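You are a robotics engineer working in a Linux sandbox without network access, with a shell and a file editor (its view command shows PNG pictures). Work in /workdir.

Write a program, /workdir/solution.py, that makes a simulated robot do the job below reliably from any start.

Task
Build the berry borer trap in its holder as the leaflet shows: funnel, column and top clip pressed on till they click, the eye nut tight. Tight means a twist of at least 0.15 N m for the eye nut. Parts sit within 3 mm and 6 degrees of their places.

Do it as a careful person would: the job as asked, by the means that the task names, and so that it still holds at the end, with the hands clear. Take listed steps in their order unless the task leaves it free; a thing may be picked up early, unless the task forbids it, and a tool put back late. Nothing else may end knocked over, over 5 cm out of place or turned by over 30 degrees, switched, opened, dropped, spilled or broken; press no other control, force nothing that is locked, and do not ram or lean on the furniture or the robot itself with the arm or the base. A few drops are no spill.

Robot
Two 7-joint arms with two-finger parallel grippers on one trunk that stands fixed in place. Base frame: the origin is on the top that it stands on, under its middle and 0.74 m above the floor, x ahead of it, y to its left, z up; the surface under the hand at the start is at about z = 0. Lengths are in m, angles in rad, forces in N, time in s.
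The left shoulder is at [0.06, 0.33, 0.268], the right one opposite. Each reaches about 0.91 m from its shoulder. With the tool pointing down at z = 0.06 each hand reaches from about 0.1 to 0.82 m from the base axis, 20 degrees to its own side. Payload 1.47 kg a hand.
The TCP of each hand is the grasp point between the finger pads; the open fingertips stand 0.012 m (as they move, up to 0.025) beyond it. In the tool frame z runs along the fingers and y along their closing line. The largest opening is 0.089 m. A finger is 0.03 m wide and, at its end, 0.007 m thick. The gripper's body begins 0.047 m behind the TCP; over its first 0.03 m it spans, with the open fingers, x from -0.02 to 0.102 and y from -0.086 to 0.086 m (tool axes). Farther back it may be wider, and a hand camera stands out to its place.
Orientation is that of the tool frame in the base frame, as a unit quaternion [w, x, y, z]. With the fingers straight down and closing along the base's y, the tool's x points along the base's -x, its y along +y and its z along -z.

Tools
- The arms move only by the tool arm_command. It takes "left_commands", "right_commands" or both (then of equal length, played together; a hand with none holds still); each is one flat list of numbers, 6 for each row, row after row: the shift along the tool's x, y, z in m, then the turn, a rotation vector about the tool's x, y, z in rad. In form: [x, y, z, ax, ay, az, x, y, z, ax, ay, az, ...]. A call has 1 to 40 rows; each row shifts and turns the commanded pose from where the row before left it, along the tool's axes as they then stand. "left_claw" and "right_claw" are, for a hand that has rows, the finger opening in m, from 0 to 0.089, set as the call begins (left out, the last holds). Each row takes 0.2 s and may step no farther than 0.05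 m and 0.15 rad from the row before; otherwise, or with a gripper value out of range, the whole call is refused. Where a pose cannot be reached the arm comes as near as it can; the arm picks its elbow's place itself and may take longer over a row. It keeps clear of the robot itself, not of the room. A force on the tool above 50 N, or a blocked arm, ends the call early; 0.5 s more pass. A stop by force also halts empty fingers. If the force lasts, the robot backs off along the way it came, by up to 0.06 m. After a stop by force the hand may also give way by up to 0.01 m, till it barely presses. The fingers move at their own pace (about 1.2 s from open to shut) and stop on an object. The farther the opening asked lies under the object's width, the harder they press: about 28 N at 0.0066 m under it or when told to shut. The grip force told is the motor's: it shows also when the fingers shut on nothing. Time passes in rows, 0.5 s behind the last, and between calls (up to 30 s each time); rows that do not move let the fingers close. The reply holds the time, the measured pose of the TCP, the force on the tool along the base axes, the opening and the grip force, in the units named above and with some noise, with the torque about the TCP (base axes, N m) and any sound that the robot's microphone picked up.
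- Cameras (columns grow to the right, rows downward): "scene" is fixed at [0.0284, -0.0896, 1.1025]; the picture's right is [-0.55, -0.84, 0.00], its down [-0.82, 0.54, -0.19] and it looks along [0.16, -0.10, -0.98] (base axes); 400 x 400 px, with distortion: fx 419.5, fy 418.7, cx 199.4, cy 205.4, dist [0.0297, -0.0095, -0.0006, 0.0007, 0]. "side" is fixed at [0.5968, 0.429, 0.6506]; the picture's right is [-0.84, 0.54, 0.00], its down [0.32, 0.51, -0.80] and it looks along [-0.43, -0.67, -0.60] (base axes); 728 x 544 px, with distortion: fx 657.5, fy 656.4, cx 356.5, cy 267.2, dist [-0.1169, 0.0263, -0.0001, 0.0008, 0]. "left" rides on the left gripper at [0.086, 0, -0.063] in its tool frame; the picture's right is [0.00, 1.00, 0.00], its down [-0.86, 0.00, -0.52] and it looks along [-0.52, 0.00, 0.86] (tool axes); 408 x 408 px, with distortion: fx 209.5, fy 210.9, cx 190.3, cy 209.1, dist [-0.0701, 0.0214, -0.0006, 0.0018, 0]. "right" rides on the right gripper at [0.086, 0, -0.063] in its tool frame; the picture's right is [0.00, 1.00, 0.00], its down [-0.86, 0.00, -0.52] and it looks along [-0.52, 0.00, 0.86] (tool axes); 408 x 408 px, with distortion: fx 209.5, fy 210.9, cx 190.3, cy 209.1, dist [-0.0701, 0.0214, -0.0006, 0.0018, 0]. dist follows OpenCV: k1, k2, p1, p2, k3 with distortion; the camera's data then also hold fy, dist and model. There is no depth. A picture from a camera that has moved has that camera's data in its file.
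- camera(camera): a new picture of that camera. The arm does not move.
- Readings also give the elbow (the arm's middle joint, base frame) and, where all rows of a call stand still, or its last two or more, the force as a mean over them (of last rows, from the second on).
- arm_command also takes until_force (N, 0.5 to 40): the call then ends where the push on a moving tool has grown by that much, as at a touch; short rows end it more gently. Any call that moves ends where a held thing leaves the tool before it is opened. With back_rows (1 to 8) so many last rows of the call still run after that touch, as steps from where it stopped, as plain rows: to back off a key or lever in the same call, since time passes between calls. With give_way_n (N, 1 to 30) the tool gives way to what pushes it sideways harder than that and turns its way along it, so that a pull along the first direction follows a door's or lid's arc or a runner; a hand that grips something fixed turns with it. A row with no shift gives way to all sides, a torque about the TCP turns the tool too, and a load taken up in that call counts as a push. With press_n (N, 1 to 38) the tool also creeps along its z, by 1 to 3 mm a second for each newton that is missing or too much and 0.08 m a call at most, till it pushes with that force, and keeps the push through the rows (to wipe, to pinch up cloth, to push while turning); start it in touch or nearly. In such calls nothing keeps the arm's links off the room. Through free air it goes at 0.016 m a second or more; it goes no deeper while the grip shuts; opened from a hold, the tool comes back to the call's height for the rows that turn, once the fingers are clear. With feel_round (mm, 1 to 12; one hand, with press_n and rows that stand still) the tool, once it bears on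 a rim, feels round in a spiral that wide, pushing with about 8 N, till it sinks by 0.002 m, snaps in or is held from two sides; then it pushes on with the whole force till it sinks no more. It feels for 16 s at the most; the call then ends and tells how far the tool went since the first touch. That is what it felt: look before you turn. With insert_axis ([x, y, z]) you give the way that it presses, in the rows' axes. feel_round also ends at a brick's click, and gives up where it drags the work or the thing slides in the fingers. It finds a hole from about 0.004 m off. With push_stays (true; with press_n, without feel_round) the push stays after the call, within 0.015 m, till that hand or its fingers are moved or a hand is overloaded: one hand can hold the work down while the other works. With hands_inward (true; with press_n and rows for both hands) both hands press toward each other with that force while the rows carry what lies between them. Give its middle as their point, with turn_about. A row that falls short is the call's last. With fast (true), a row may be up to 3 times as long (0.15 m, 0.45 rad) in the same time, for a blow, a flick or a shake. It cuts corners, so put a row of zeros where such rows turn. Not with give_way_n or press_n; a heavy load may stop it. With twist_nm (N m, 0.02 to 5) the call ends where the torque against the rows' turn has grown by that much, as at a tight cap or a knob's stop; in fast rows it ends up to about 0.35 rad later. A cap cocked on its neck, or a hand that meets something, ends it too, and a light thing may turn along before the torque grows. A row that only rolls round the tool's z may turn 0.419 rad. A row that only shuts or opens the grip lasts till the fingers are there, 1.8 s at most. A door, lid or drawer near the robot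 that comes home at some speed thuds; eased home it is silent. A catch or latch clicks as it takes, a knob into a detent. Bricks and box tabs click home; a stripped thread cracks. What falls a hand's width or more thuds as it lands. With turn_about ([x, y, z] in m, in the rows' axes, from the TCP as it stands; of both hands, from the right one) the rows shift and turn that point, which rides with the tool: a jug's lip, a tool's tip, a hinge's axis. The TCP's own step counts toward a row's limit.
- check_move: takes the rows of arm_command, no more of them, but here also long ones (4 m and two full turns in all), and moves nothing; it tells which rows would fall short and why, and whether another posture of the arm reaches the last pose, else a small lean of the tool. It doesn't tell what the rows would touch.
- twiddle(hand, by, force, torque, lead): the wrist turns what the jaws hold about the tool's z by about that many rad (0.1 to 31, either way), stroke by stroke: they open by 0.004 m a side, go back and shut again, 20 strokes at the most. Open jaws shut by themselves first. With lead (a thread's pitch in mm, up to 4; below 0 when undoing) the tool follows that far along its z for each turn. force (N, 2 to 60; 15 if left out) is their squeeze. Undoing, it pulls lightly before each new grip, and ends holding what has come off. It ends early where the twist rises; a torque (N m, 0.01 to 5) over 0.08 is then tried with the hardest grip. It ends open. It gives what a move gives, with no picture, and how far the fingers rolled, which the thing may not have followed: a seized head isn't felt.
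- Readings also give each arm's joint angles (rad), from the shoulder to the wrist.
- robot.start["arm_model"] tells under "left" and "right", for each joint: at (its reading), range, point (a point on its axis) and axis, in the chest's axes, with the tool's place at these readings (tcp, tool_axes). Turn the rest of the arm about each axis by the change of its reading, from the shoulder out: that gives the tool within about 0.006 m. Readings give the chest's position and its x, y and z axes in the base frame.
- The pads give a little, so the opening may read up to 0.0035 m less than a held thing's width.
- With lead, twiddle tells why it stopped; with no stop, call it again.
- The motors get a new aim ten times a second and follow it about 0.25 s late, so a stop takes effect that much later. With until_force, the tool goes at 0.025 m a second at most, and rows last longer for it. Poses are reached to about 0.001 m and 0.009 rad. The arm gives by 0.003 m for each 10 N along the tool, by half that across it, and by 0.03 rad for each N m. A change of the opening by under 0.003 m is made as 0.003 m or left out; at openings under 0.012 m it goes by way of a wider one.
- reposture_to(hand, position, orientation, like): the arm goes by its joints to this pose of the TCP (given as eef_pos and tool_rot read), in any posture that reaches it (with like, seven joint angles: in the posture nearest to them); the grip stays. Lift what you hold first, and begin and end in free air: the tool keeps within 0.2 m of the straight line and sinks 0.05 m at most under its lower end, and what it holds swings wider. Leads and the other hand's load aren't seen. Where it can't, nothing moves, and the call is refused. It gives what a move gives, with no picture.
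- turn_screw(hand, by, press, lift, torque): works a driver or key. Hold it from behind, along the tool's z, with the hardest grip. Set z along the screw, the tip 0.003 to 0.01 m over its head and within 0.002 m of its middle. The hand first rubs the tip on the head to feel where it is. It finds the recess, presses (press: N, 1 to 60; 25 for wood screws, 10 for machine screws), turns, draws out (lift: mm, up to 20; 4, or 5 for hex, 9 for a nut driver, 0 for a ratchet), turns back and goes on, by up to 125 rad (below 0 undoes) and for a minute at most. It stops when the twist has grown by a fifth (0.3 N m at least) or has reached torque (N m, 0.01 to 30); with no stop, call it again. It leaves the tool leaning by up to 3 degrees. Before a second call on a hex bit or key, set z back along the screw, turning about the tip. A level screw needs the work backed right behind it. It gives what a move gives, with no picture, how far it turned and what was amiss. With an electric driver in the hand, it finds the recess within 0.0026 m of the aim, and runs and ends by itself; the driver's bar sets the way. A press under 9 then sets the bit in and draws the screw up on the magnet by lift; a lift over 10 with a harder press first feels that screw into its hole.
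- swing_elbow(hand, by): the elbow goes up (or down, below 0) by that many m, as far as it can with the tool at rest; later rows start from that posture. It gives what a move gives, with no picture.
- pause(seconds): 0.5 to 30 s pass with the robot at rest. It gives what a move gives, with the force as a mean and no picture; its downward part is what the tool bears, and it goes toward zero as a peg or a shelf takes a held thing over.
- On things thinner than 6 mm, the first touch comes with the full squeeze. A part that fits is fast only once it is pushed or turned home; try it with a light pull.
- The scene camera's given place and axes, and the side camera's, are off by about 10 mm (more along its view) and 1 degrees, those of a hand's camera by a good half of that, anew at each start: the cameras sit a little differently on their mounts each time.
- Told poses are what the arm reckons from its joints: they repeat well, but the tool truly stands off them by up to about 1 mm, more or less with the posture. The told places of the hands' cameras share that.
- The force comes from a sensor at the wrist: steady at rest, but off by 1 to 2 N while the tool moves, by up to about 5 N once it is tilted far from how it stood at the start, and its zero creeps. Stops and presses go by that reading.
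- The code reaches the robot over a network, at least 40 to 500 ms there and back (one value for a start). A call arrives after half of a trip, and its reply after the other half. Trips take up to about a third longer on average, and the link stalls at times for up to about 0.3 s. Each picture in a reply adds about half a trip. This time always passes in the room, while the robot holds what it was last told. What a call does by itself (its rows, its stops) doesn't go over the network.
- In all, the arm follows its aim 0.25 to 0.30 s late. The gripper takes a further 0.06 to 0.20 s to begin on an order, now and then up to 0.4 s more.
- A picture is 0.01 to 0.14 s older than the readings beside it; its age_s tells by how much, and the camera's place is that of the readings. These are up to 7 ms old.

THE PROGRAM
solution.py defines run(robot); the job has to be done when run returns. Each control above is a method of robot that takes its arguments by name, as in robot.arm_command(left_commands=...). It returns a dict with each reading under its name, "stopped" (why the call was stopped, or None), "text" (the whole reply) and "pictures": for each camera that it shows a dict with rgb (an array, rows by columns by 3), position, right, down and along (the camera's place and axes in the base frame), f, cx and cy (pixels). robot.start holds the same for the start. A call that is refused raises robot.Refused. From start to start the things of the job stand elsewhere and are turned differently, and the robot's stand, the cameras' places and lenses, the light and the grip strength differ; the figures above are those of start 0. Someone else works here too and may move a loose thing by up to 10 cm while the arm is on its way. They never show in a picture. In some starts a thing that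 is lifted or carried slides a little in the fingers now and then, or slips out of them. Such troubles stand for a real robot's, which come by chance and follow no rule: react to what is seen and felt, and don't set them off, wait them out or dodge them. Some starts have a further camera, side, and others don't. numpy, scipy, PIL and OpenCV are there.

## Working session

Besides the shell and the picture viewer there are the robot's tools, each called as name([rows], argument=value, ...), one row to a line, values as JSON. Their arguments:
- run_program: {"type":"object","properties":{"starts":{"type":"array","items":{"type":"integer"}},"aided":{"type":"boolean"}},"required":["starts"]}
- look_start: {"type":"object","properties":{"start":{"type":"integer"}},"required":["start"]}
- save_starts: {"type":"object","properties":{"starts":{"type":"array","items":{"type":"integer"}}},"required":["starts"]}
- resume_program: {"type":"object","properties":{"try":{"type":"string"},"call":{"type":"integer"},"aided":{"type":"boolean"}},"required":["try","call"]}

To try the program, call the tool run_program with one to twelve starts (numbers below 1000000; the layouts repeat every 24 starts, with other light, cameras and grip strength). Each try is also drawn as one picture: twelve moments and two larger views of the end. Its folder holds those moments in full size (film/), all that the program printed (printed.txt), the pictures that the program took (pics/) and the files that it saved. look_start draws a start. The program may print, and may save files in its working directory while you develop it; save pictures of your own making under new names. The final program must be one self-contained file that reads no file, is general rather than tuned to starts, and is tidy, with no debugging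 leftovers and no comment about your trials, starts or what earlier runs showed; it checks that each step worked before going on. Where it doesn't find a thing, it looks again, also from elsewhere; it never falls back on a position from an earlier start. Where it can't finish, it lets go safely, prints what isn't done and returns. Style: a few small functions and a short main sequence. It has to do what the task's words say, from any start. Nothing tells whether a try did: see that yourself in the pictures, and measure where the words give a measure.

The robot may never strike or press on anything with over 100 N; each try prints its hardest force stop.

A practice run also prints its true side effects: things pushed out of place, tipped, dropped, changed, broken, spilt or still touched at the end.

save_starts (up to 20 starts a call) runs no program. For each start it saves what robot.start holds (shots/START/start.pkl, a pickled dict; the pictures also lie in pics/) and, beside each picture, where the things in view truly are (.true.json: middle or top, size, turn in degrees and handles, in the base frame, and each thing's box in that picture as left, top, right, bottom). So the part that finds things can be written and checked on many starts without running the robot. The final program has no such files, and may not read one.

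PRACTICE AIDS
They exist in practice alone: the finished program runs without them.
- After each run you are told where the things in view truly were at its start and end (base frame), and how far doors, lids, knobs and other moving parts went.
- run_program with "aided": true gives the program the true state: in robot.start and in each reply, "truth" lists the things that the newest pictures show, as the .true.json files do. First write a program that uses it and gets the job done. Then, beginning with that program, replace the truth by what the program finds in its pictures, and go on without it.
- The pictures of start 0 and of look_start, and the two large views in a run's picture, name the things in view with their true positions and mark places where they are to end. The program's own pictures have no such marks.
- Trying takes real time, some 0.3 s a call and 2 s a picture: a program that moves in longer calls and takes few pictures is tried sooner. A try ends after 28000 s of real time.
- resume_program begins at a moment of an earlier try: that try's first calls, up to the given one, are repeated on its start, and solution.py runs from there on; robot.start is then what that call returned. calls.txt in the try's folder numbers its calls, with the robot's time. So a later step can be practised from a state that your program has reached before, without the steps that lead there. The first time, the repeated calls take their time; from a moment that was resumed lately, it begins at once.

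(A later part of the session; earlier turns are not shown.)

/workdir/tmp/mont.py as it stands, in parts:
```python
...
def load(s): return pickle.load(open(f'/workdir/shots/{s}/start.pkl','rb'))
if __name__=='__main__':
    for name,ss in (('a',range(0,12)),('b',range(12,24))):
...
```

View /workdir/tmp/a.png

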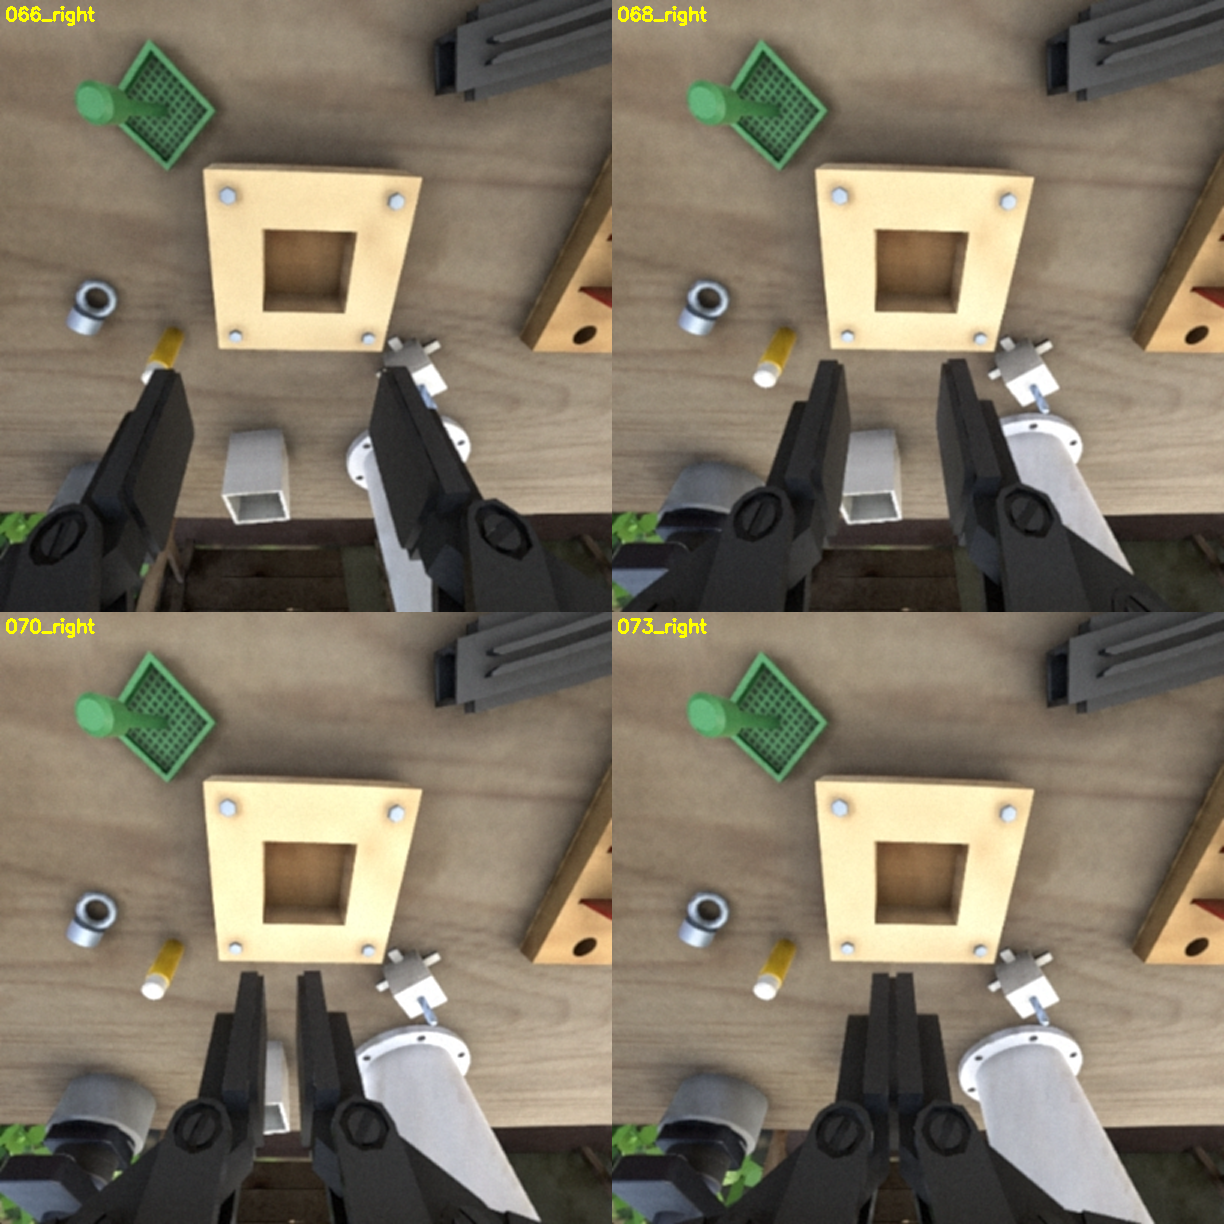

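View /workdir/tmp/b.png

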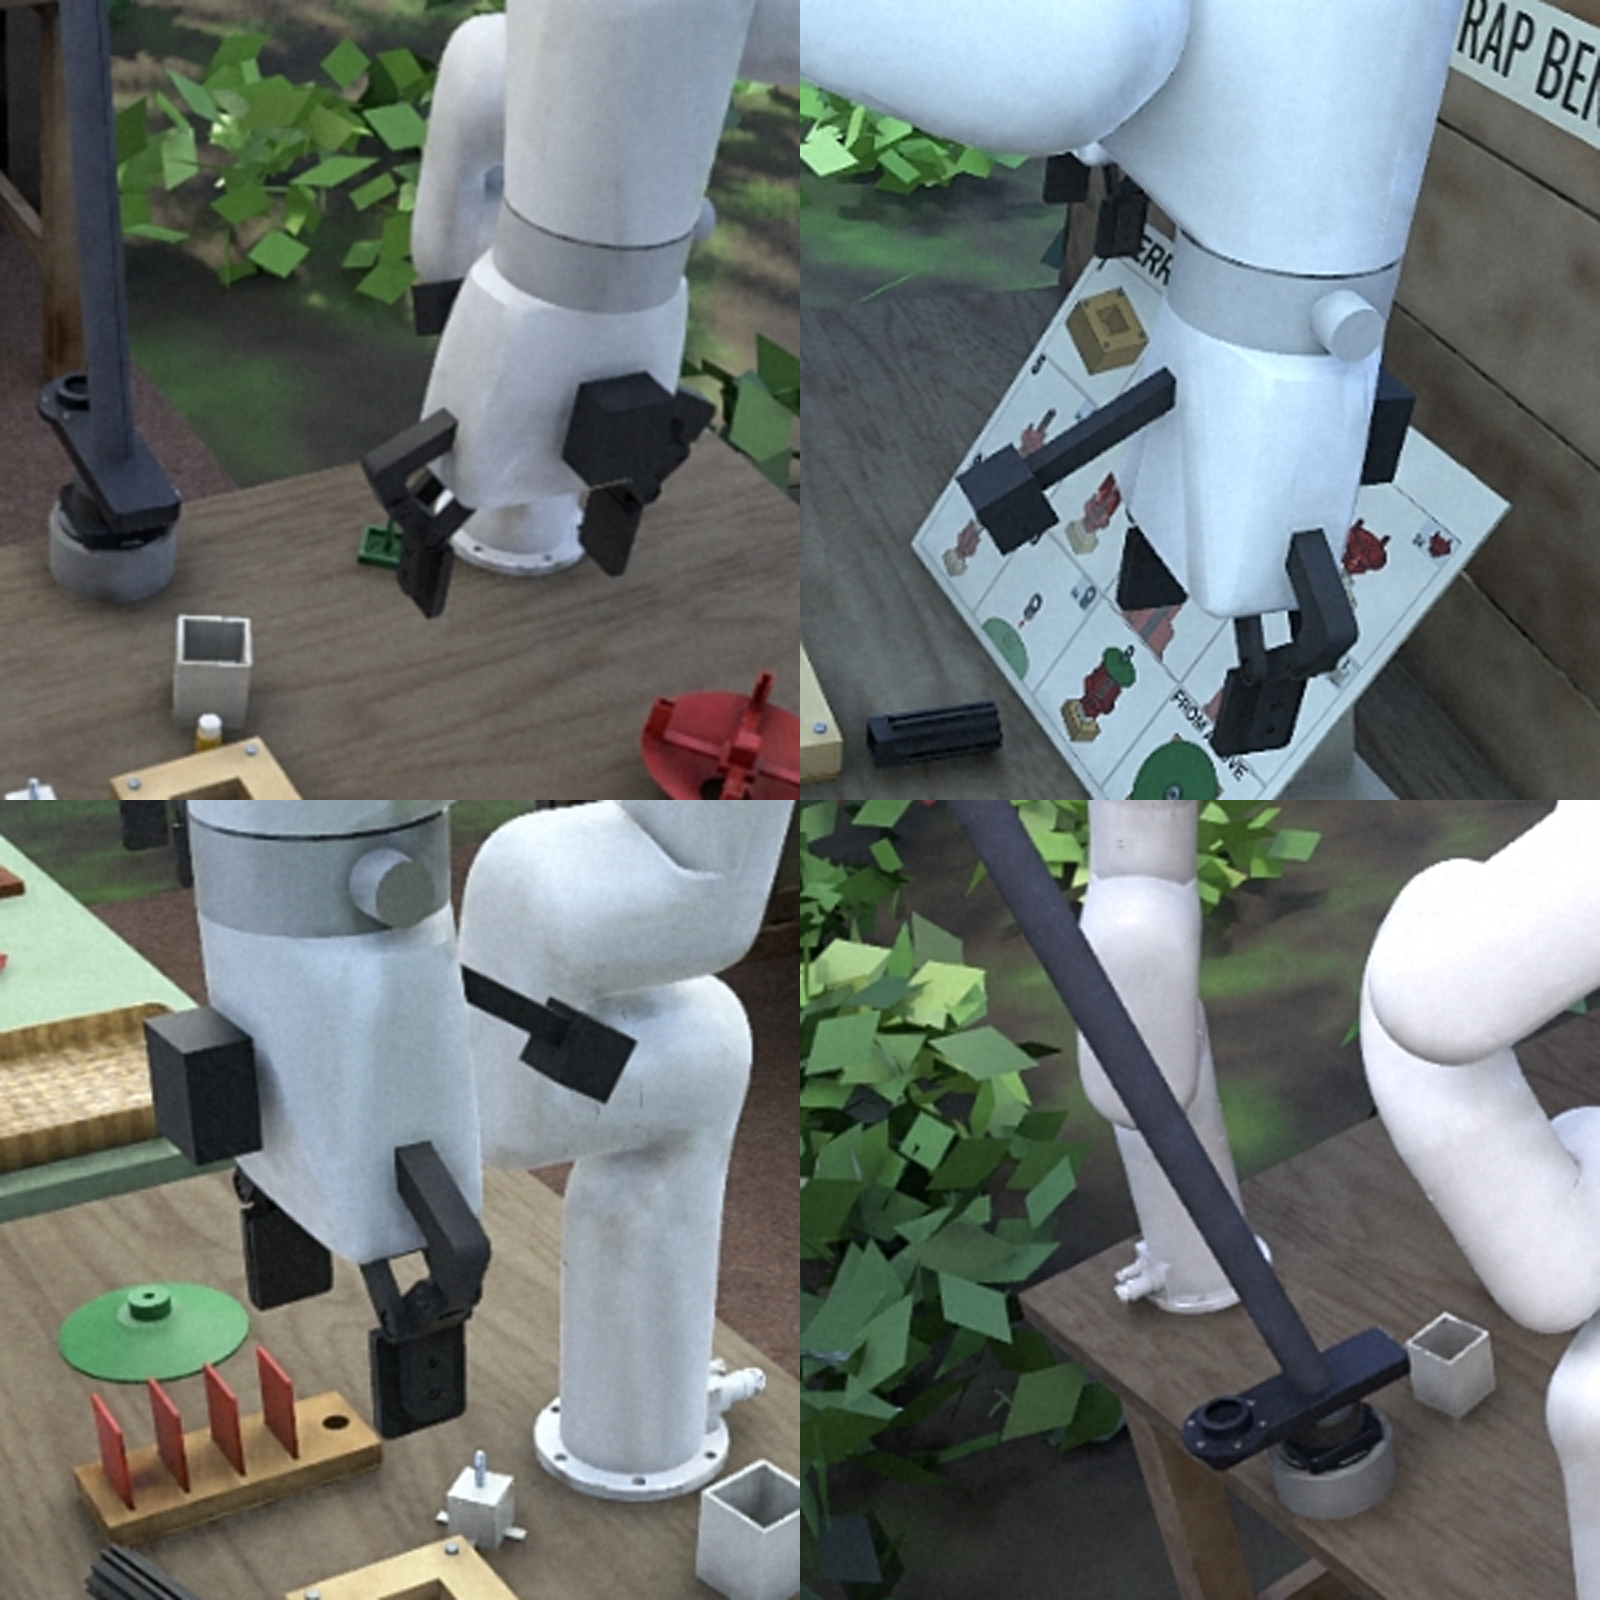

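```bash
cd /workdir; cat > dev/p0_geom.py <<'E'
import itertools
from dataclasses import dataclass, field

import cv2
import numpy as np
from scipy import ndimage
from scipy.spatial.transform import Rotation

PI = np.pi
MM = 0.001
X, Y, Z = np.eye(3)
HANDS = ("left", "right")


# ---------------------------------------------------------------- poses (4 x 4 matrices)

def unit(v):
    return v / np.linalg.norm(v, axis=-1, keepdims=True)


def pose(position=(0, 0, 0), turn=(0, 0, 0)):
    """The pose at a position, turned by a rotation vector or a rotation matrix."""
    T = np.eye(4)
    T[:3, :3] = turn if np.ndim(turn) == 2 else cv2.Rodrigues(np.array(turn, float))[0]
    T[:3, 3] = position
    return T


def shift(x=0.0, y=0.0, z=0.0):
    return pose((x, y, z))


def spin(axis, angle):
    return pose(turn=axis * angle)


def inv(T):
    return pose(-T[:3, :3].T @ T[:3, 3], T[:3, :3].T)


def apply(T, points):
    return points @ T[:3, :3].T + T[:3, 3]


def turn_of(T):
    return Rotation.from_matrix(T[..., :3, :3]).as_rotvec()


def yaw_of(T):
    return np.arctan2(T[1, 0], T[0, 0])


def gap(A, B):
    """Distance and angle between two poses."""
    return np.linalg.norm(A[:3, 3] - B[:3, 3]), np.linalg.norm(turn_of(inv(A) @ B))


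def between(A, B, share):
    """The pose that share of the straight way from A to B."""
    return pose(A[:3, 3] + share * (B[:3, 3] - A[:3, 3]), (A @ pose(turn=share * turn_of(inv(A) @ B)))[:3, :3])


DOWN = spin(X, PI)
E
cat > dev/kin1.py <<'E'

def tip_depth(width):
    """How far the fingertips stand beyond the TCP at this opening."""
    return np.sqrt(0.055 ** 2 - (width / 2 - 0.009) ** 2) - 0.030


def hand_balls(width):
    """Balls (x, y, z, radius) that cover the gripper at this opening, in the tool frame."""
    tip, half = tip_depth(width), width / 2
    balls = [(x, s * (half + 0.0035), tip - z, 0.004) for s in (-1, 1) for x in (-0.012, -0.004, 0.004, 0.012)
             for z in (0.0035, 0.012, 0.02)]
    balls += [(x, s * (half + 0.007), tip - z, 0.008) for s in (-1, 1) for x in (-0.008, 0.008) for z in (0.028, 0.04)]
    balls += [(0, s * (half + y), tip - z, 0.016) for s in (-1, 1) for y, z in ((0.012, 0.052), (0.027, 0.07))]
    balls += [(0, s * y, z, r) for s in (-1, 1) for y, z, r in ((0.02, -0.068, 0.024), (0.022, -0.095, 0.036))]
    balls += [(0, 0, -0.13, 0.05), (-0.04, 0, -0.085, 0.028), (0.058, 0, -0.088, 0.014), (0.091, 0, -0.07, 0.022)]
    return np.array(balls)


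class Chain:
    """Kinematics of one arm, for many postures at once."""

    def __init__(self, start, hand):
        model = start["arm_model"][hand]
        chest = pose(start["chest position"], np.array(start["chest axes"]).T)
        self.at = np.array(model["at"])
        self.low, self.high = np.array(model["range"]).T
        self.points = apply(chest, np.array(model["point"]))
        self.axes = unit(np.array(model["axis"]) @ chest[:3, :3].T)
        self.tool = chest @ pose(model["tcp"], Rotation.from_matrix(np.array(model["tool_axes"]).T).as_matrix())
        self.sense = np.array([np.sign(self.axes[0, 2]), 1] * 4)[:7]

    def forward(self, q):
        """Tool poses, joint points and joint axes of the postures q."""
        R, t = np.tile(np.eye(3), (len(q), 1, 1)), np.zeros((len(q), 3))
        points, axes = np.empty((2, len(q), 7, 3))
        for i, angle in enumerate((q - self.at).T):
            points[:, i], axes[:, i] = R @ self.points[i] + t, R @ self.axes[i]
            R = R @ Rotation.from_rotvec(angle[:, None] * self.axes[i]).as_matrix()
            t = points[:, i] - R @ self.points[i]
        T = np.tile(np.eye(4), (len(q), 1, 1))
        T[:, :3, :3], T[:, :3, 3] = R, t
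        return T @ self.tool, points, axes

    def solve(self, goals, q, rounds=14, swivel=None):
        """Postures near q that reach the goals, and whether they do; swivel draws the third joint to a value."""
        for i in range(rounds):
            T, points, axes = self.forward(q)
            error = np.c_[goals[:, :3, 3] - T[:, :3, 3], 0.3 * turn_of(goals @ T.transpose(0, 2, 1))][..., None]
            J = np.concatenate([np.cross(axes, T[:, None, :3, 3] - points), 0.3 * axes], 2).transpose(0, 2, 1)
            Ji = J.transpose(0, 2, 1) @ np.linalg.inv(J @ J.transpose(0, 2, 1) + 2e-4 * np.eye(6))
            wish = np.zeros((len(q), 7, 1))
            if swivel is not None and i < rounds - 6:
                wish[:, 2, 0] = swivel - q[:, 2]
            step = (wish + Ji @ (error - J @ wish))[..., 0]
            q = q + step * np.minimum(1, 0.5 / (np.abs(step).max(1, keepdims=True) + 1e-9))
            if swivel is not None:
                q[:, 4::2] = (q[:, 4::2] + PI) % (2 * PI) - PI
        margin = np.minimum(q - self.low, self.high - q).min(1)
        return q, (np.linalg.norm(error[..., 0], axis=1) < MM) & (margin > 0.06)

    def postures(self, goals, swivels=(0.0,), flips=(False,)):
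        """For each goal, postures with these elbow swivels and wrist flips: (goal index, posture) pairs."""
        index, swivel, flip = np.array(list(itertools.product(range(len(goals)), swivels, flips))).T
        index = index.astype(int)
        reach = goals[index, :3, 3] - 0.25 * goals[index, :3, 2] - self.points[0]
        q = np.tile([0, -0.2, 0, 1.8, 0, 1.4, 0], (len(index), 1))
        q[:, 0] = (np.arctan2(reach[:, 1], reach[:, 0]) - 0.9 * swivel) * self.sense[0]
        q[:, 2], q[:, 4], q[:, 5] = swivel * self.sense[0], flip * PI, 1.4 - 2.4 * flip
        now = self.forward(q)[0][:, :3, :3].transpose(0, 2, 1) @ goals[index, :3, :3]
        q[:, 6] = np.arctan2(now[:, 1, 0] - now[:, 0, 1], now[:, 0, 0] + now[:, 1, 1]) * self.sense[6]
        q, good = self.solve(goals[index], q, 24, swivel * self.sense[0])
        return index[good], q[good]

    def balls(self, q, extra):
        """Balls that cover the arm's links and the extra balls of the tool frame, for each posture."""
        T, p, a = self.forward(q)
        links = [(p[:, 1] + s * (p[:, 3] - p[:, 1]), 0.1) for s in (0.3, 0.65, 1.0)]
        links += [(p[:, 3] + s * (p[:, 5] - p[:, 3]), r) for s, r in ((0.25, 0.1), (0.5, 0.085), (0.75, 0.085))]
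        links += [(p[:, 5], 0.08), (p[:, 6] - 0.1 * T[:, :3, 2], 0.06), (p[:, 6] - 0.04 * T[:, :3, 2], 0.055)]
        centres = np.concatenate([np.stack([c for c, _ in links], 1),
                                  extra[:, :3] @ T[:, :3, :3].transpose(0, 2, 1) + T[:, None, :3, 3]], 1)
        return centres, np.r_[[r for _, r in links], extra[:, 3]]
E
cat > tmp/t.py <<'E'
import pickle,time
exec(open('/workdir/dev/p0_geom.py').read()); exec(open('/workdir/dev/kin1.py').read())
np.set_printoptions(precision=3,suppress=True,linewidth=150)
def proj(c,P):
    R=np.stack([c['right'],c['down'],c['along']]); K=np.array([[c['f'],0,c['cx']],[0,c['fy'],c['cy']],[0,0,1]])
    Q=(P-c['position'])@R.T
    return cv2.projectPoints(Q,np.zeros(3),np.zeros(3),K,c['dist'])[0][:,0],Q[:,2]
ims=[]
for s in (0,10,3,22):
    st=pickle.load(open(f'/workdir/shots/{s}/start.pkl','rb')); c=st['pictures']['side']
    im=cv2.resize(c['rgb'][:,:,::-1],None,fx=1.3,fy=1.3)
    for h in HANDS:
        k=Chain(st,h); C,r=k.balls(k.at[None],hand_balls(0.089))
        uv,d=proj(c,C[0])
        for u,dd,rr in zip(uv,d,r):
            if dd>0.1 and np.abs(u).max()<2000: cv2.circle(im,tuple(int(x) for x in u*1.3),int(1.3*rr*c['f']/dd),(0,0,255) if h=='left' else (255,0,0),1)
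    P=np.array([[x,0,z] for x in np.arange(-0.3,0.11,0.05) for z in np.arange(0,0.6,0.05)])
    for u,p in zip(proj(c,P)[0],P): cv2.circle(im,tuple(int(x) for x in u*1.3),2,(0,255,255) if abs(p[0])>.001 else (0,255,0),-1)
    ims.append(im)
cv2.imwrite('/workdir/tmp/a.png',np.vstack([np.hstack(ims[:2]),np.hstack(ims[2:])]))
for h,p in (('right',(0.189,-0.304,0.03)),('right',(0.3,-0.2,0.15)),('left',(0.3,-0.2,0.15)),('left',(0.2,0.3,0.03))):
    k=Chain(st,h); t=time.time()
    i,q=k.postures(np.array([pose(p)@spin(Z,a)@DOWN for a in (0,2)]),(0,-0.7,0.7),(0,1)); print(h,p,time.time()-t); print(np.c_[i,q])
E
python3 tmp/t.py
```

```text
right (0.189, -0.304, 0.03) 0.007331371307373047
[[ 0.     1.085 -0.225 -0.695  2.933  2.773 -0.407 -2.399]
 [ 0.    -0.687 -0.225  0.695  2.933 -2.772 -0.407  2.796]
 [ 1.     1.085 -0.224 -0.695  2.933  2.774 -0.407  1.884]
 [ 1.    -0.687 -0.225  0.695  2.933 -2.773 -0.408  0.796]]
right (0.3, -0.2, 0.15) 0.0063931941986083984
[[ 0.     0.497 -0.607  0.     2.816 -0.     0.933  0.496]
 [ 0.     1.198 -0.768 -0.698  2.788 -0.538  1.059  0.939]
 [ 0.    -0.204 -0.769  0.699  2.788  0.538  1.059  0.054]
 [ 1.     0.497 -0.607  0.     2.816  0.     0.933 -1.504]
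 [ 1.     1.198 -0.768 -0.698  2.788 -0.538  1.059 -1.061]
 [ 1.    -0.205 -0.769  0.699  2.788  0.538  1.059 -1.946]]
left (0.3, -0.2, 0.15) 0.006514072418212891
[[ 0.     1.145  0.444 -0.     1.678 -0.     1.02   1.145]
 [ 0.     0.576  0.549  0.7    1.664 -0.392  1.074  1.394]
 [ 0.     1.715  0.548 -0.7    1.664  0.392  1.074  0.897]
 [ 1.     0.576  0.549  0.7    1.664 -0.392  1.074 -2.889]
 [ 1.     1.715  0.548 -0.7    1.664  0.392  1.074  2.897]]
left (0.2, 0.3, 0.03) 0.00636601448059082
[[ 0.    -0.625 -0.166  0.7    2.884 -2.864 -0.399  2.952]
 [ 0.     1.044 -0.166 -0.7    2.884  2.864 -0.399 -2.532]
 [ 1.    -0.625 -0.166  0.7    2.884 -2.864 -0.399 -1.33 ]
 [ 1.     1.045 -0.166 -0.7    2.884  2.864 -0.399 -0.533]]
```

View /workdir/tmp/a.png

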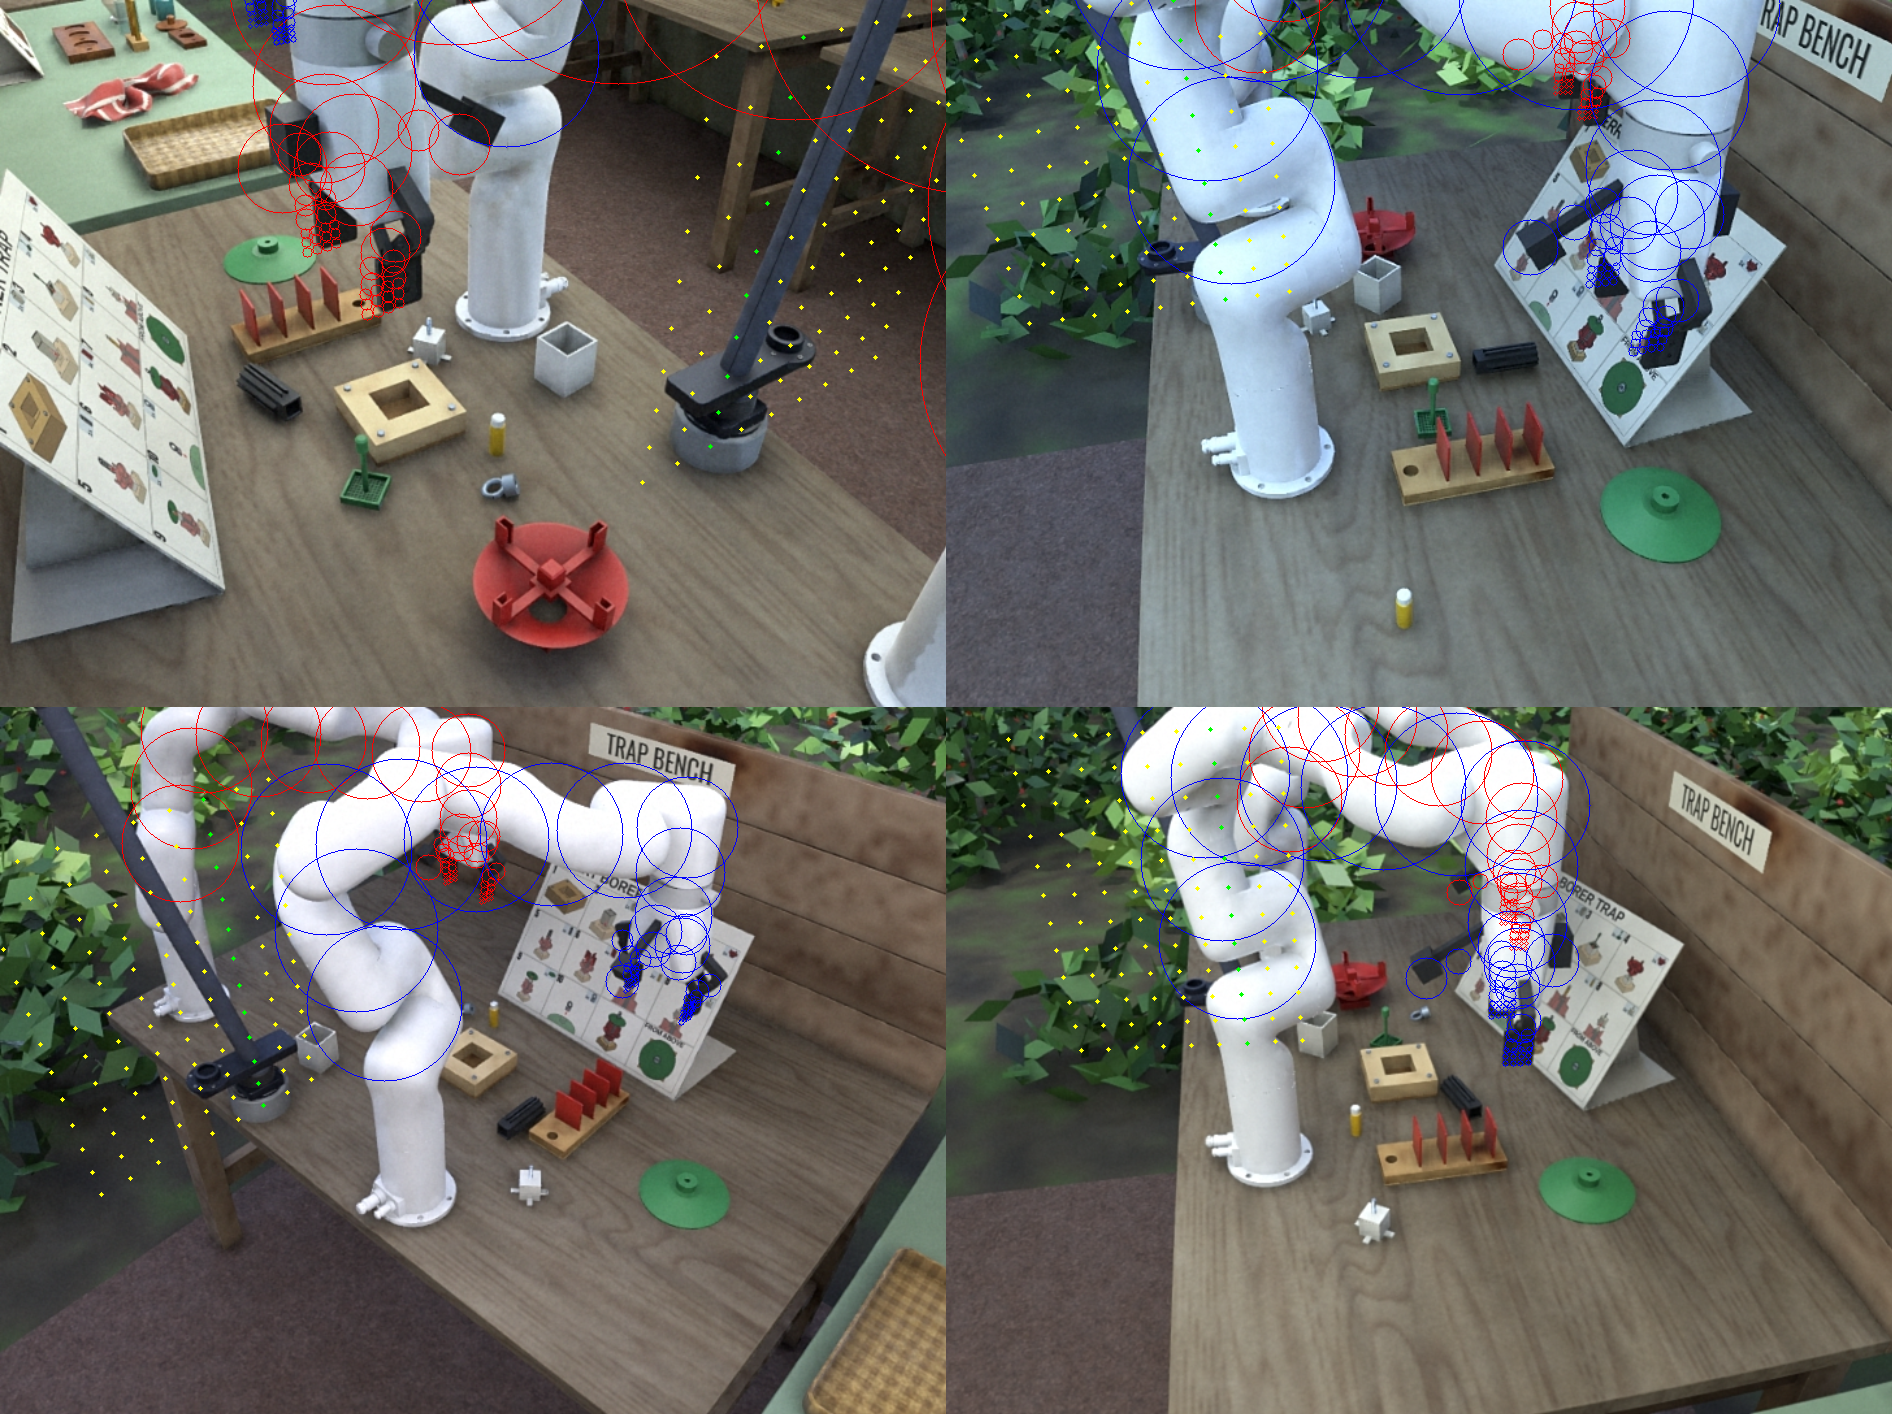

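```bash
cd /workdir; cat > dev/exlib.py <<'E'
import pickle, time
np.set_printoptions(precision=4,suppress=True,linewidth=170)
CAM=pose((0.086,0,-0.063),Rotation.from_matrix(np.array([[0,1,0],[-0.856,0,-0.517],[-0.517,0,0.856]]).T).as_matrix())
def prism(T,half,rr=0): return (T,np.array(half,float),rr)
def sdf(C,obs):
    out=C[...,2].copy()
    for T,h,r in obs:
        q=np.abs((C-T[:3,3])@T[:3,:3])-h
        a=q[...,:2]+r
        dxy=np.linalg.norm(np.maximum(a,0),axis=-1)+np.minimum(a.max(-1),0)-r
        out=np.minimum(out,np.hypot(np.maximum(dxy,0),np.maximum(q[...,2],0))+np.minimum(np.maximum(dxy,q[...,2]),0))
    return out
def truth_obs(truth):
    obs=[prism(shift(0,0,0.05),(0.055,0.055,0.05),0.055),prism(shift(-0.035,0,0.1),(0.09,0.035,0.02)),prism(shift(-0.02,0,0.1)@spin(Y,-0.38)@shift(z=0.5),(0.03,0.03,0.5))]
    for s in (-1,1): obs.append(prism(shift(0.06,s*0.33,0.16),(0.065,0.065,0.16),0.065))
    for t in truth:
        T=pose(t['centre'],Z*np.radians(t['yaw'])); s=np.array(t['size'])/2
        if t['name']=='leaflet':
            obs.append(prism(T@shift(0,-0.025,0)@spin(X,np.radians(63))@shift(0,0,-0.05),(0.21,0.15,0.05)))
            obs.append(prism(T@shift(0,0.25,0),(1,0.05,0.5)))
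        elif t['tilt']: obs.append(prism(T,(s.max(),s.max(),t['centre'][2]+0.008),s.max()))
        else: obs.append(prism(T,s,s[0] if s[0]>0.06 else 0))
    return obs
class Ex:
    def __init__(s,robot):
        s.r=robot; s.last=dict(robot.start); s.log=[]
        st=robot.start
        if 'arm_model' not in st: st=pickle.load(open('/workdir/shots/0/start.pkl','rb'))
        s.K={h:Chain(st,h) for h in HANDS}; s.obs=[]; s.cmd={h:s.T(h) for h in HANDS}; s.held={h:np.zeros((0,4)) for h in HANDS}
    def call(s,name,**kw):
        r=getattr(s.r,name)(**kw); s.last={**s.last,**r}; return r
    def q(s,h): return np.array(s.last[h+'_joint angles'])
    def T(s,h):
        w,x,y,z=s.last[h+'_tool_rot']; return pose(s.last[h+'_eef_pos'],Rotation.from_quat([x,y,z,w]).as_matrix())
    def clear(s,h,q):
        C,r=s.K[h].balls(q,np.vstack([hand_balls(s.last[h+'_width']),s.held[h]]))
        d=(sdf(C[:,1:],s.obs)-r[1:]); d[:,:2]+=0.06
        o='left' if h=='right' else 'right'
        Co,ro=s.K[o].balls(s.q(o)[None],hand_balls(0.089)[-12:])
        d2=(np.linalg.norm(C[:,:,None]-Co[0],axis=-1)-r[:,None]-ro).min((1,2))
        return np.minimum(d.min(1),d2)
    def free(s,h,a,b,m=0.008):
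        n=int(np.abs(a-b).max()/0.03)+3
        c=s.clear(h,np.linspace(a,b,n)); return c.min()>min(m,c[0]-0.002,c[-1]-0.002)
    def rep(s,h,q):
        T=s.K[h].forward(q[None])[0][0]; x,y,z,w=Rotation.from_matrix(T[:3,:3]).as_quat()
        r=s.call('reposture_to',hand=h,position=T[:3,3].tolist(),orientation=[float(v) for v in (w,x,y,z)],like=q.tolist()); s.cmd[h]=T
        if r['stopped'] or np.abs(s.q(h)-q).max()>0.2: print('REP',r['stopped'],q,s.q(h))
    def up(s,h,q,z):
        T=s.K[h].forward(q[None])[0][0]; T[2,3]=max(z,T[2,3]); return s.K[h].solve(T[None],q[None])[0][0]
    def goto(s,h,goals,m=0.008,flips=(0,)):
        i,q=s.K[h].postures(np.array(goals),(0,-0.5,0.5,-1,1),flips)
        if not len(q): return None
        c=s.clear(h,q); cost=np.abs(q[:,2])+i*10
        for k in np.argsort(cost):
            if c[k]<m: continue
            a=s.q(h)
            for path in ([q[k]],*[[s.up(h,a,z),s.up(h,q[k],z),q[k]] for z in (0.2,0.3,0.4)]):
                if all(s.free(h,u,v) for u,v in zip([a]+path,path)):
                    try:
                        for w in path:
                            if np.abs(w-s.q(h)).max()>0.02: s.rep(h,w)
                        return i[k]
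                    except s.r.Refused as e: print('refused',e); break
        return None
    def rows(s,h,T,step=0.03,turn=0.12):
        A=s.cmd[h]; d,a=gap(A,T); n=max(1,int(np.ceil(max(d/step,a/turn))))
        P=[between(A,T,i/n) for i in range(n+1)]
        return [float(v) for u,w in zip(P,P[1:]) for D in [inv(u)@w] for v in (*D[:3,3],*turn_of(D))]
    def line(s,h,T,step=0.03,claw=None,**kw):
        if claw is not None: kw[h+'_claw']=claw
        r=s.call('arm_command',**{h+'_commands':s.rows(h,T,step)},**kw); s.cmd[h]=s.T(h) if r['stopped'] else T
        return r
    def grip(s,h,w): return s.call('arm_command',**{h+'_commands':[0]*6,h+'_claw':w})
    def snap(s,h,tag=''):
        r=s.call('camera',camera=h); s.log.append(dict(tag=tag,cam=h,pic=r['pictures'][h],state={k:v for k,v in s.last.items() if k not in('pictures','text','arm_model')}))
    def save(s): pickle.dump(s.log,open('log.pkl','wb'))
    def show(s,h,tag=''):
        l=s.last; print(tag,l['clock'],'p',np.array(l[h+'_eef_pos']),'F',l[h+'_force'],'M',l[h+'_wrist_torque'],'w',l[h+'_width'],l[h+'_finger_force'],l['stopped'],[x for x in l['text'].split('\n') if not x.startswith(('left','right','chest','clock'))])
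def view(target,az,el,dist,off=0.0,roll=0.0):
    a=-np.array([np.cos(az)*np.cos(el),np.sin(az)*np.cos(el),np.sin(el)]); r=np.array([np.sin(az),-np.cos(az),0]); d=np.cross(a,r)
    return pose(np.array(target)-a*dist,np.stack([r,d,a],1))@spin(Z,roll)@spin(X,-off)@inv(CAM)
E
cat > dev/ex3.py <<'E'
def run(robot):
    b=Ex(robot); tr=robot.start['truth']; b.obs=truth_obs(tr)
    b.obs+= [prism(shift(0.285,-0.223,0.018),(0.062,0.062,0.018)),prism(shift(0.3,-0.431,0.008),(0.095,0.035,0.008))]
    park={'left':pose((0.15,0.6,0.35))@DOWN,'right':pose((0.15,-0.6,0.35))@DOWN}
    for h in HANDS: print(b.goto(h,[park[h]@spin(Z,a) for a in (0,1,-1)]))
    print(view((0,0,0),0,1.03,0.1))
    P={t['name']:np.array(t['centre']) for t in tr}; P['holder']=np.array([0.285,-0.223,0.025]); P['rack']=np.array([0.3,-0.431,0.02])
    jobs=[('right','holder',0.13),('right','slotted column',0.085),('right','lift strainer',0.085),('right','rack',0.15),('right','rain roof',0.12),('right','top clip',0.075),('left','eye nut',0.06),('left','lure vial',0.07),('left','catch jar',0.1),('left','trap funnel',0.12)]
    cur='right'
    for h,n,d in jobs:
        if h!=cur: b.goto(cur,[park[cur]]); cur=h
        for k,az in enumerate(np.radians([0,60,120,180,240,300])):
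            els=(0.35,0.5,0.7,0.9,1.1) if k%2==0 else (1.35,1.15,0.9)
            G=[view(P[n],az+da,el,d*f,off) for f in (1,1.25,1.5) for el in els for da in (0,0.25,-0.25) for off in (0.2,0.0,0.4)]
            i=b.goto(h,G)
            print(n,k,i)
            if i is not None: b.snap(h,n)
    b.save()
E
cat dev/p0_geom.py dev/kin1.py dev/exlib.py dev/ex3.py > solution.py; python3 - <<'E'
import pickle,numpy as np,cv2
L=pickle.load(open('/workdir/runs/005_start0/log.pkl','rb'))
import json
c=json.load(open('/workdir/runs/006_start0/pics/066_right.json'))
R=np.stack([c['right'],c['down'],c['along']]); K=np.array([[c['f'],0,c['cx']],[0,c['fy'],c['cy']],[0,0,1]])
uv=np.array([[204,169],[422,177],[385,350],[219,348]])/1.5
n=cv2.undistortPoints(uv[:,None],K,np.array(c['dist']))[:,0]; d=np.c_[n,np.ones(4)]@R
P=c['position']+d*((0.036-c['position'][2])/d[:,2])[:,None]; print(P,P.mean(0))
E
```

```text
[[ 0.3477139  -0.15734627  0.036     ]
 [ 0.34394637 -0.2723799   0.036     ]
 [ 0.22972869 -0.27069353  0.036     ]
 [ 0.2318914  -0.15288747  0.036     ]] [ 0.28832009 -0.21332679  0.036     ]
```

```bash
cd /workdir; sed -i 's/0.285,-0.223/0.288,-0.213/g' dev/ex3.py; cat dev/p0_geom.py dev/kin1.py dev/exlib.py dev/ex3.py > solution.py
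```

```text
(no output)
```

run_program(starts=[0], aided=true)

```text
start 0: the program ran to its end; ended at 308 s after 315 calls; force stops 0; side effects: none; picture: runs/007_start0/film.png
truly, at the start (base frame, m): catch jar middle [0.076, -0.177, 0.031], turned -82.0 degrees; lift strainer middle [0.363, -0.137, 0.039], turned -136.0 degrees; trap vane middle [0.261, -0.43, 0.04], turned -92.0 degrees; trap vane middle [0.297, -0.431, 0.04], turned -92.0 degrees; trap vane middle [0.333, -0.432, 0.04], turned -92.0 degrees; trap vane middle [0.369, -0.434, 0.04], turned -92.0 degrees; lure vial middle [0.215, -0.116, 0.026], turned -127.0 degrees; rain roof middle [0.27, -0.628, 0.016], turned 155.0 degrees; trap funnel middle [0.296, 0.083, 0.038], turned 99.0 degrees; slotted column middle [0.392, -0.321, 0.018], turned 104.0 degrees; top clip middle [0.189, -0.304, 0.029], turned -143.0 degrees; eye nut middle [0.247, -0.065, 0.008], turned 54.0 degrees; leaflet middle [0.579, -0.318, 0.133], turned -103.0 degrees
truly, at the end (base frame, m): catch jar middle [0.076, -0.177, 0.031], turned -82.0 degrees; lift strainer middle [0.363, -0.137, 0.039], turned -136.0 degrees; trap vane middle [0.261, -0.43, 0.04], turned -92.0 degrees; trap vane middle [0.297, -0.431, 0.04], turned -92.0 degrees; trap vane middle [0.333, -0.432, 0.04], turned -92.0 degrees; trap vane middle [0.369, -0.434, 0.04], turned -92.0 degrees; lure vial middle [0.215, -0.116, 0.026], turned -127.0 degrees; rain roof middle [0.27, -0.628, 0.016], turned 155.0 degrees; trap funnel middle [0.296, 0.083, 0.038], turned 99.0 degrees; slotted column middle [0.392, -0.321, 0.018], turned 104.0 degrees; top clip middle [0.189, -0.304, 0.029], turned -143.0 degrees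; eye nut middle [0.247, -0.065, 0.008], turned 54.0 degrees
e; nothing moved
refused it found no way there; nothing moved
refused it found no way there; nothing moved
refused it found no way there; nothing moved
refused it found no way there; nothing moved
refused it found no way there; nothing moved
refused it found no way there; nothing moved
refused it found no way there; nothing moved
refused it found no way there; nothing moved
refused it found no way there; nothing moved
refused it found no way there; nothing moved
refused it found no way there; nothing moved
refused it found no way there; nothing moved
refused it found no way there; nothing moved
refused it found no way there; nothing moved
refused it found no way there; nothing moved
refused it found no way there; nothing moved
refused it found no way there; nothing moved
refused it found no way there; nothing moved
refused it found no way there; nothing moved
refused it found no way there; nothing moved
refused it found no way there; nothing moved
refused it found no way there; nothing moved
refused it found no way there; nothing moved
refused it found no way there; nothing moved
refused it found no way there; nothing moved
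refused it found no way there; nothing moved
refused it found no way there; nothing moved
refused it found no way there; nothing moved
refused it found no way there; nothing moved
refused it found no way there; nothing moved
refused it found no way there; nothing moved
refused it found no way there; nothing moved
refused it found no way there; nothing moved
refused it found no way there; nothing moved
refused it found no way there; nothing moved
refused it found no way there; nothing moved
refused it found no way there; nothing moved
refused it found no way there; nothing moved
refused it found no way there; nothing moved
refused it found no way there; nothing moved
refused it found no way there; nothing moved
refused it found no way there; nothing moved
refused it found no way there; nothing moved
refused it found no way there; nothing moved
refused it found no way there; nothing moved
refused it found no way there; nothing moved
refused it found no way there; nothing moved
refused it found no way there; nothing moved
refused it found no way there; nothing moved
refused it found no way there; nothing moved
refused it found no way there; nothing moved
refused it found no way there; nothing moved
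refused it found no way there; nothing moved
trap funnel 0 27
trap funnel 1 2
trap funnel 2 18
trap funnel 3 2
trap funnel 4 0
trap funnel 5 2
```

```bash
cd /workdir; cat > tmp/sheet.py <<'E'
import sys,pickle,cv2,numpy as np,glob
def sheet(run,tag,out,scale=1.5,cols=3,crop=None,rot=True):
    L=pickle.load(open(glob.glob(f'/workdir/runs/{run}*/log.pkl')[0],'rb'))
    ims=[]
    for i,e in enumerate(L):
        if e['tag'] not in tag.split(','): continue
        im=e['pic']['rgb'][:,:,::-1]
        if crop: im=im[crop[1]:crop[3],crop[0]:crop[2]]
        if rot and e['cam'] in('left','right'): im=im[::-1,::-1]
        im=cv2.resize(im,None,fx=scale,fy=scale,interpolation=cv2.INTER_CUBIC)
        cv2.putText(im,f"{i} {e['tag']}",(5,20),0,0.6,(0,255,255),2); ims.append(im)
    H=max(i.shape[0] for i in ims); W=max(i.shape[1] for i in ims)
    ims=[cv2.copyMakeBorder(i,0,H-i.shape[0],0,W-i.shape[1],0) for i in ims]
    while len(ims)%cols: ims.append(np.zeros_like(ims[0]))
    cv2.imwrite(out,np.vstack([np.hstack(ims[i:i+cols]) for i in range(0,len(ims),cols)]))
if __name__=='__main__':
    a=sys.argv; sheet(a[1],a[2],a[3],float(a[4]) if len(a)>4 else 1.5,int(a[5]) if len(a)>5 else 3,eval(a[6]) if len(a)>6 else None)
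E
python3 tmp/sheet.py 007 'slotted column' tmp/a.png 2 3 '(50,20,350,320)'; python3 tmp/sheet.py 007 'trap funnel' tmp/b.png 2 3 '(50,20,350,320)'
```

```text
(no output)
```

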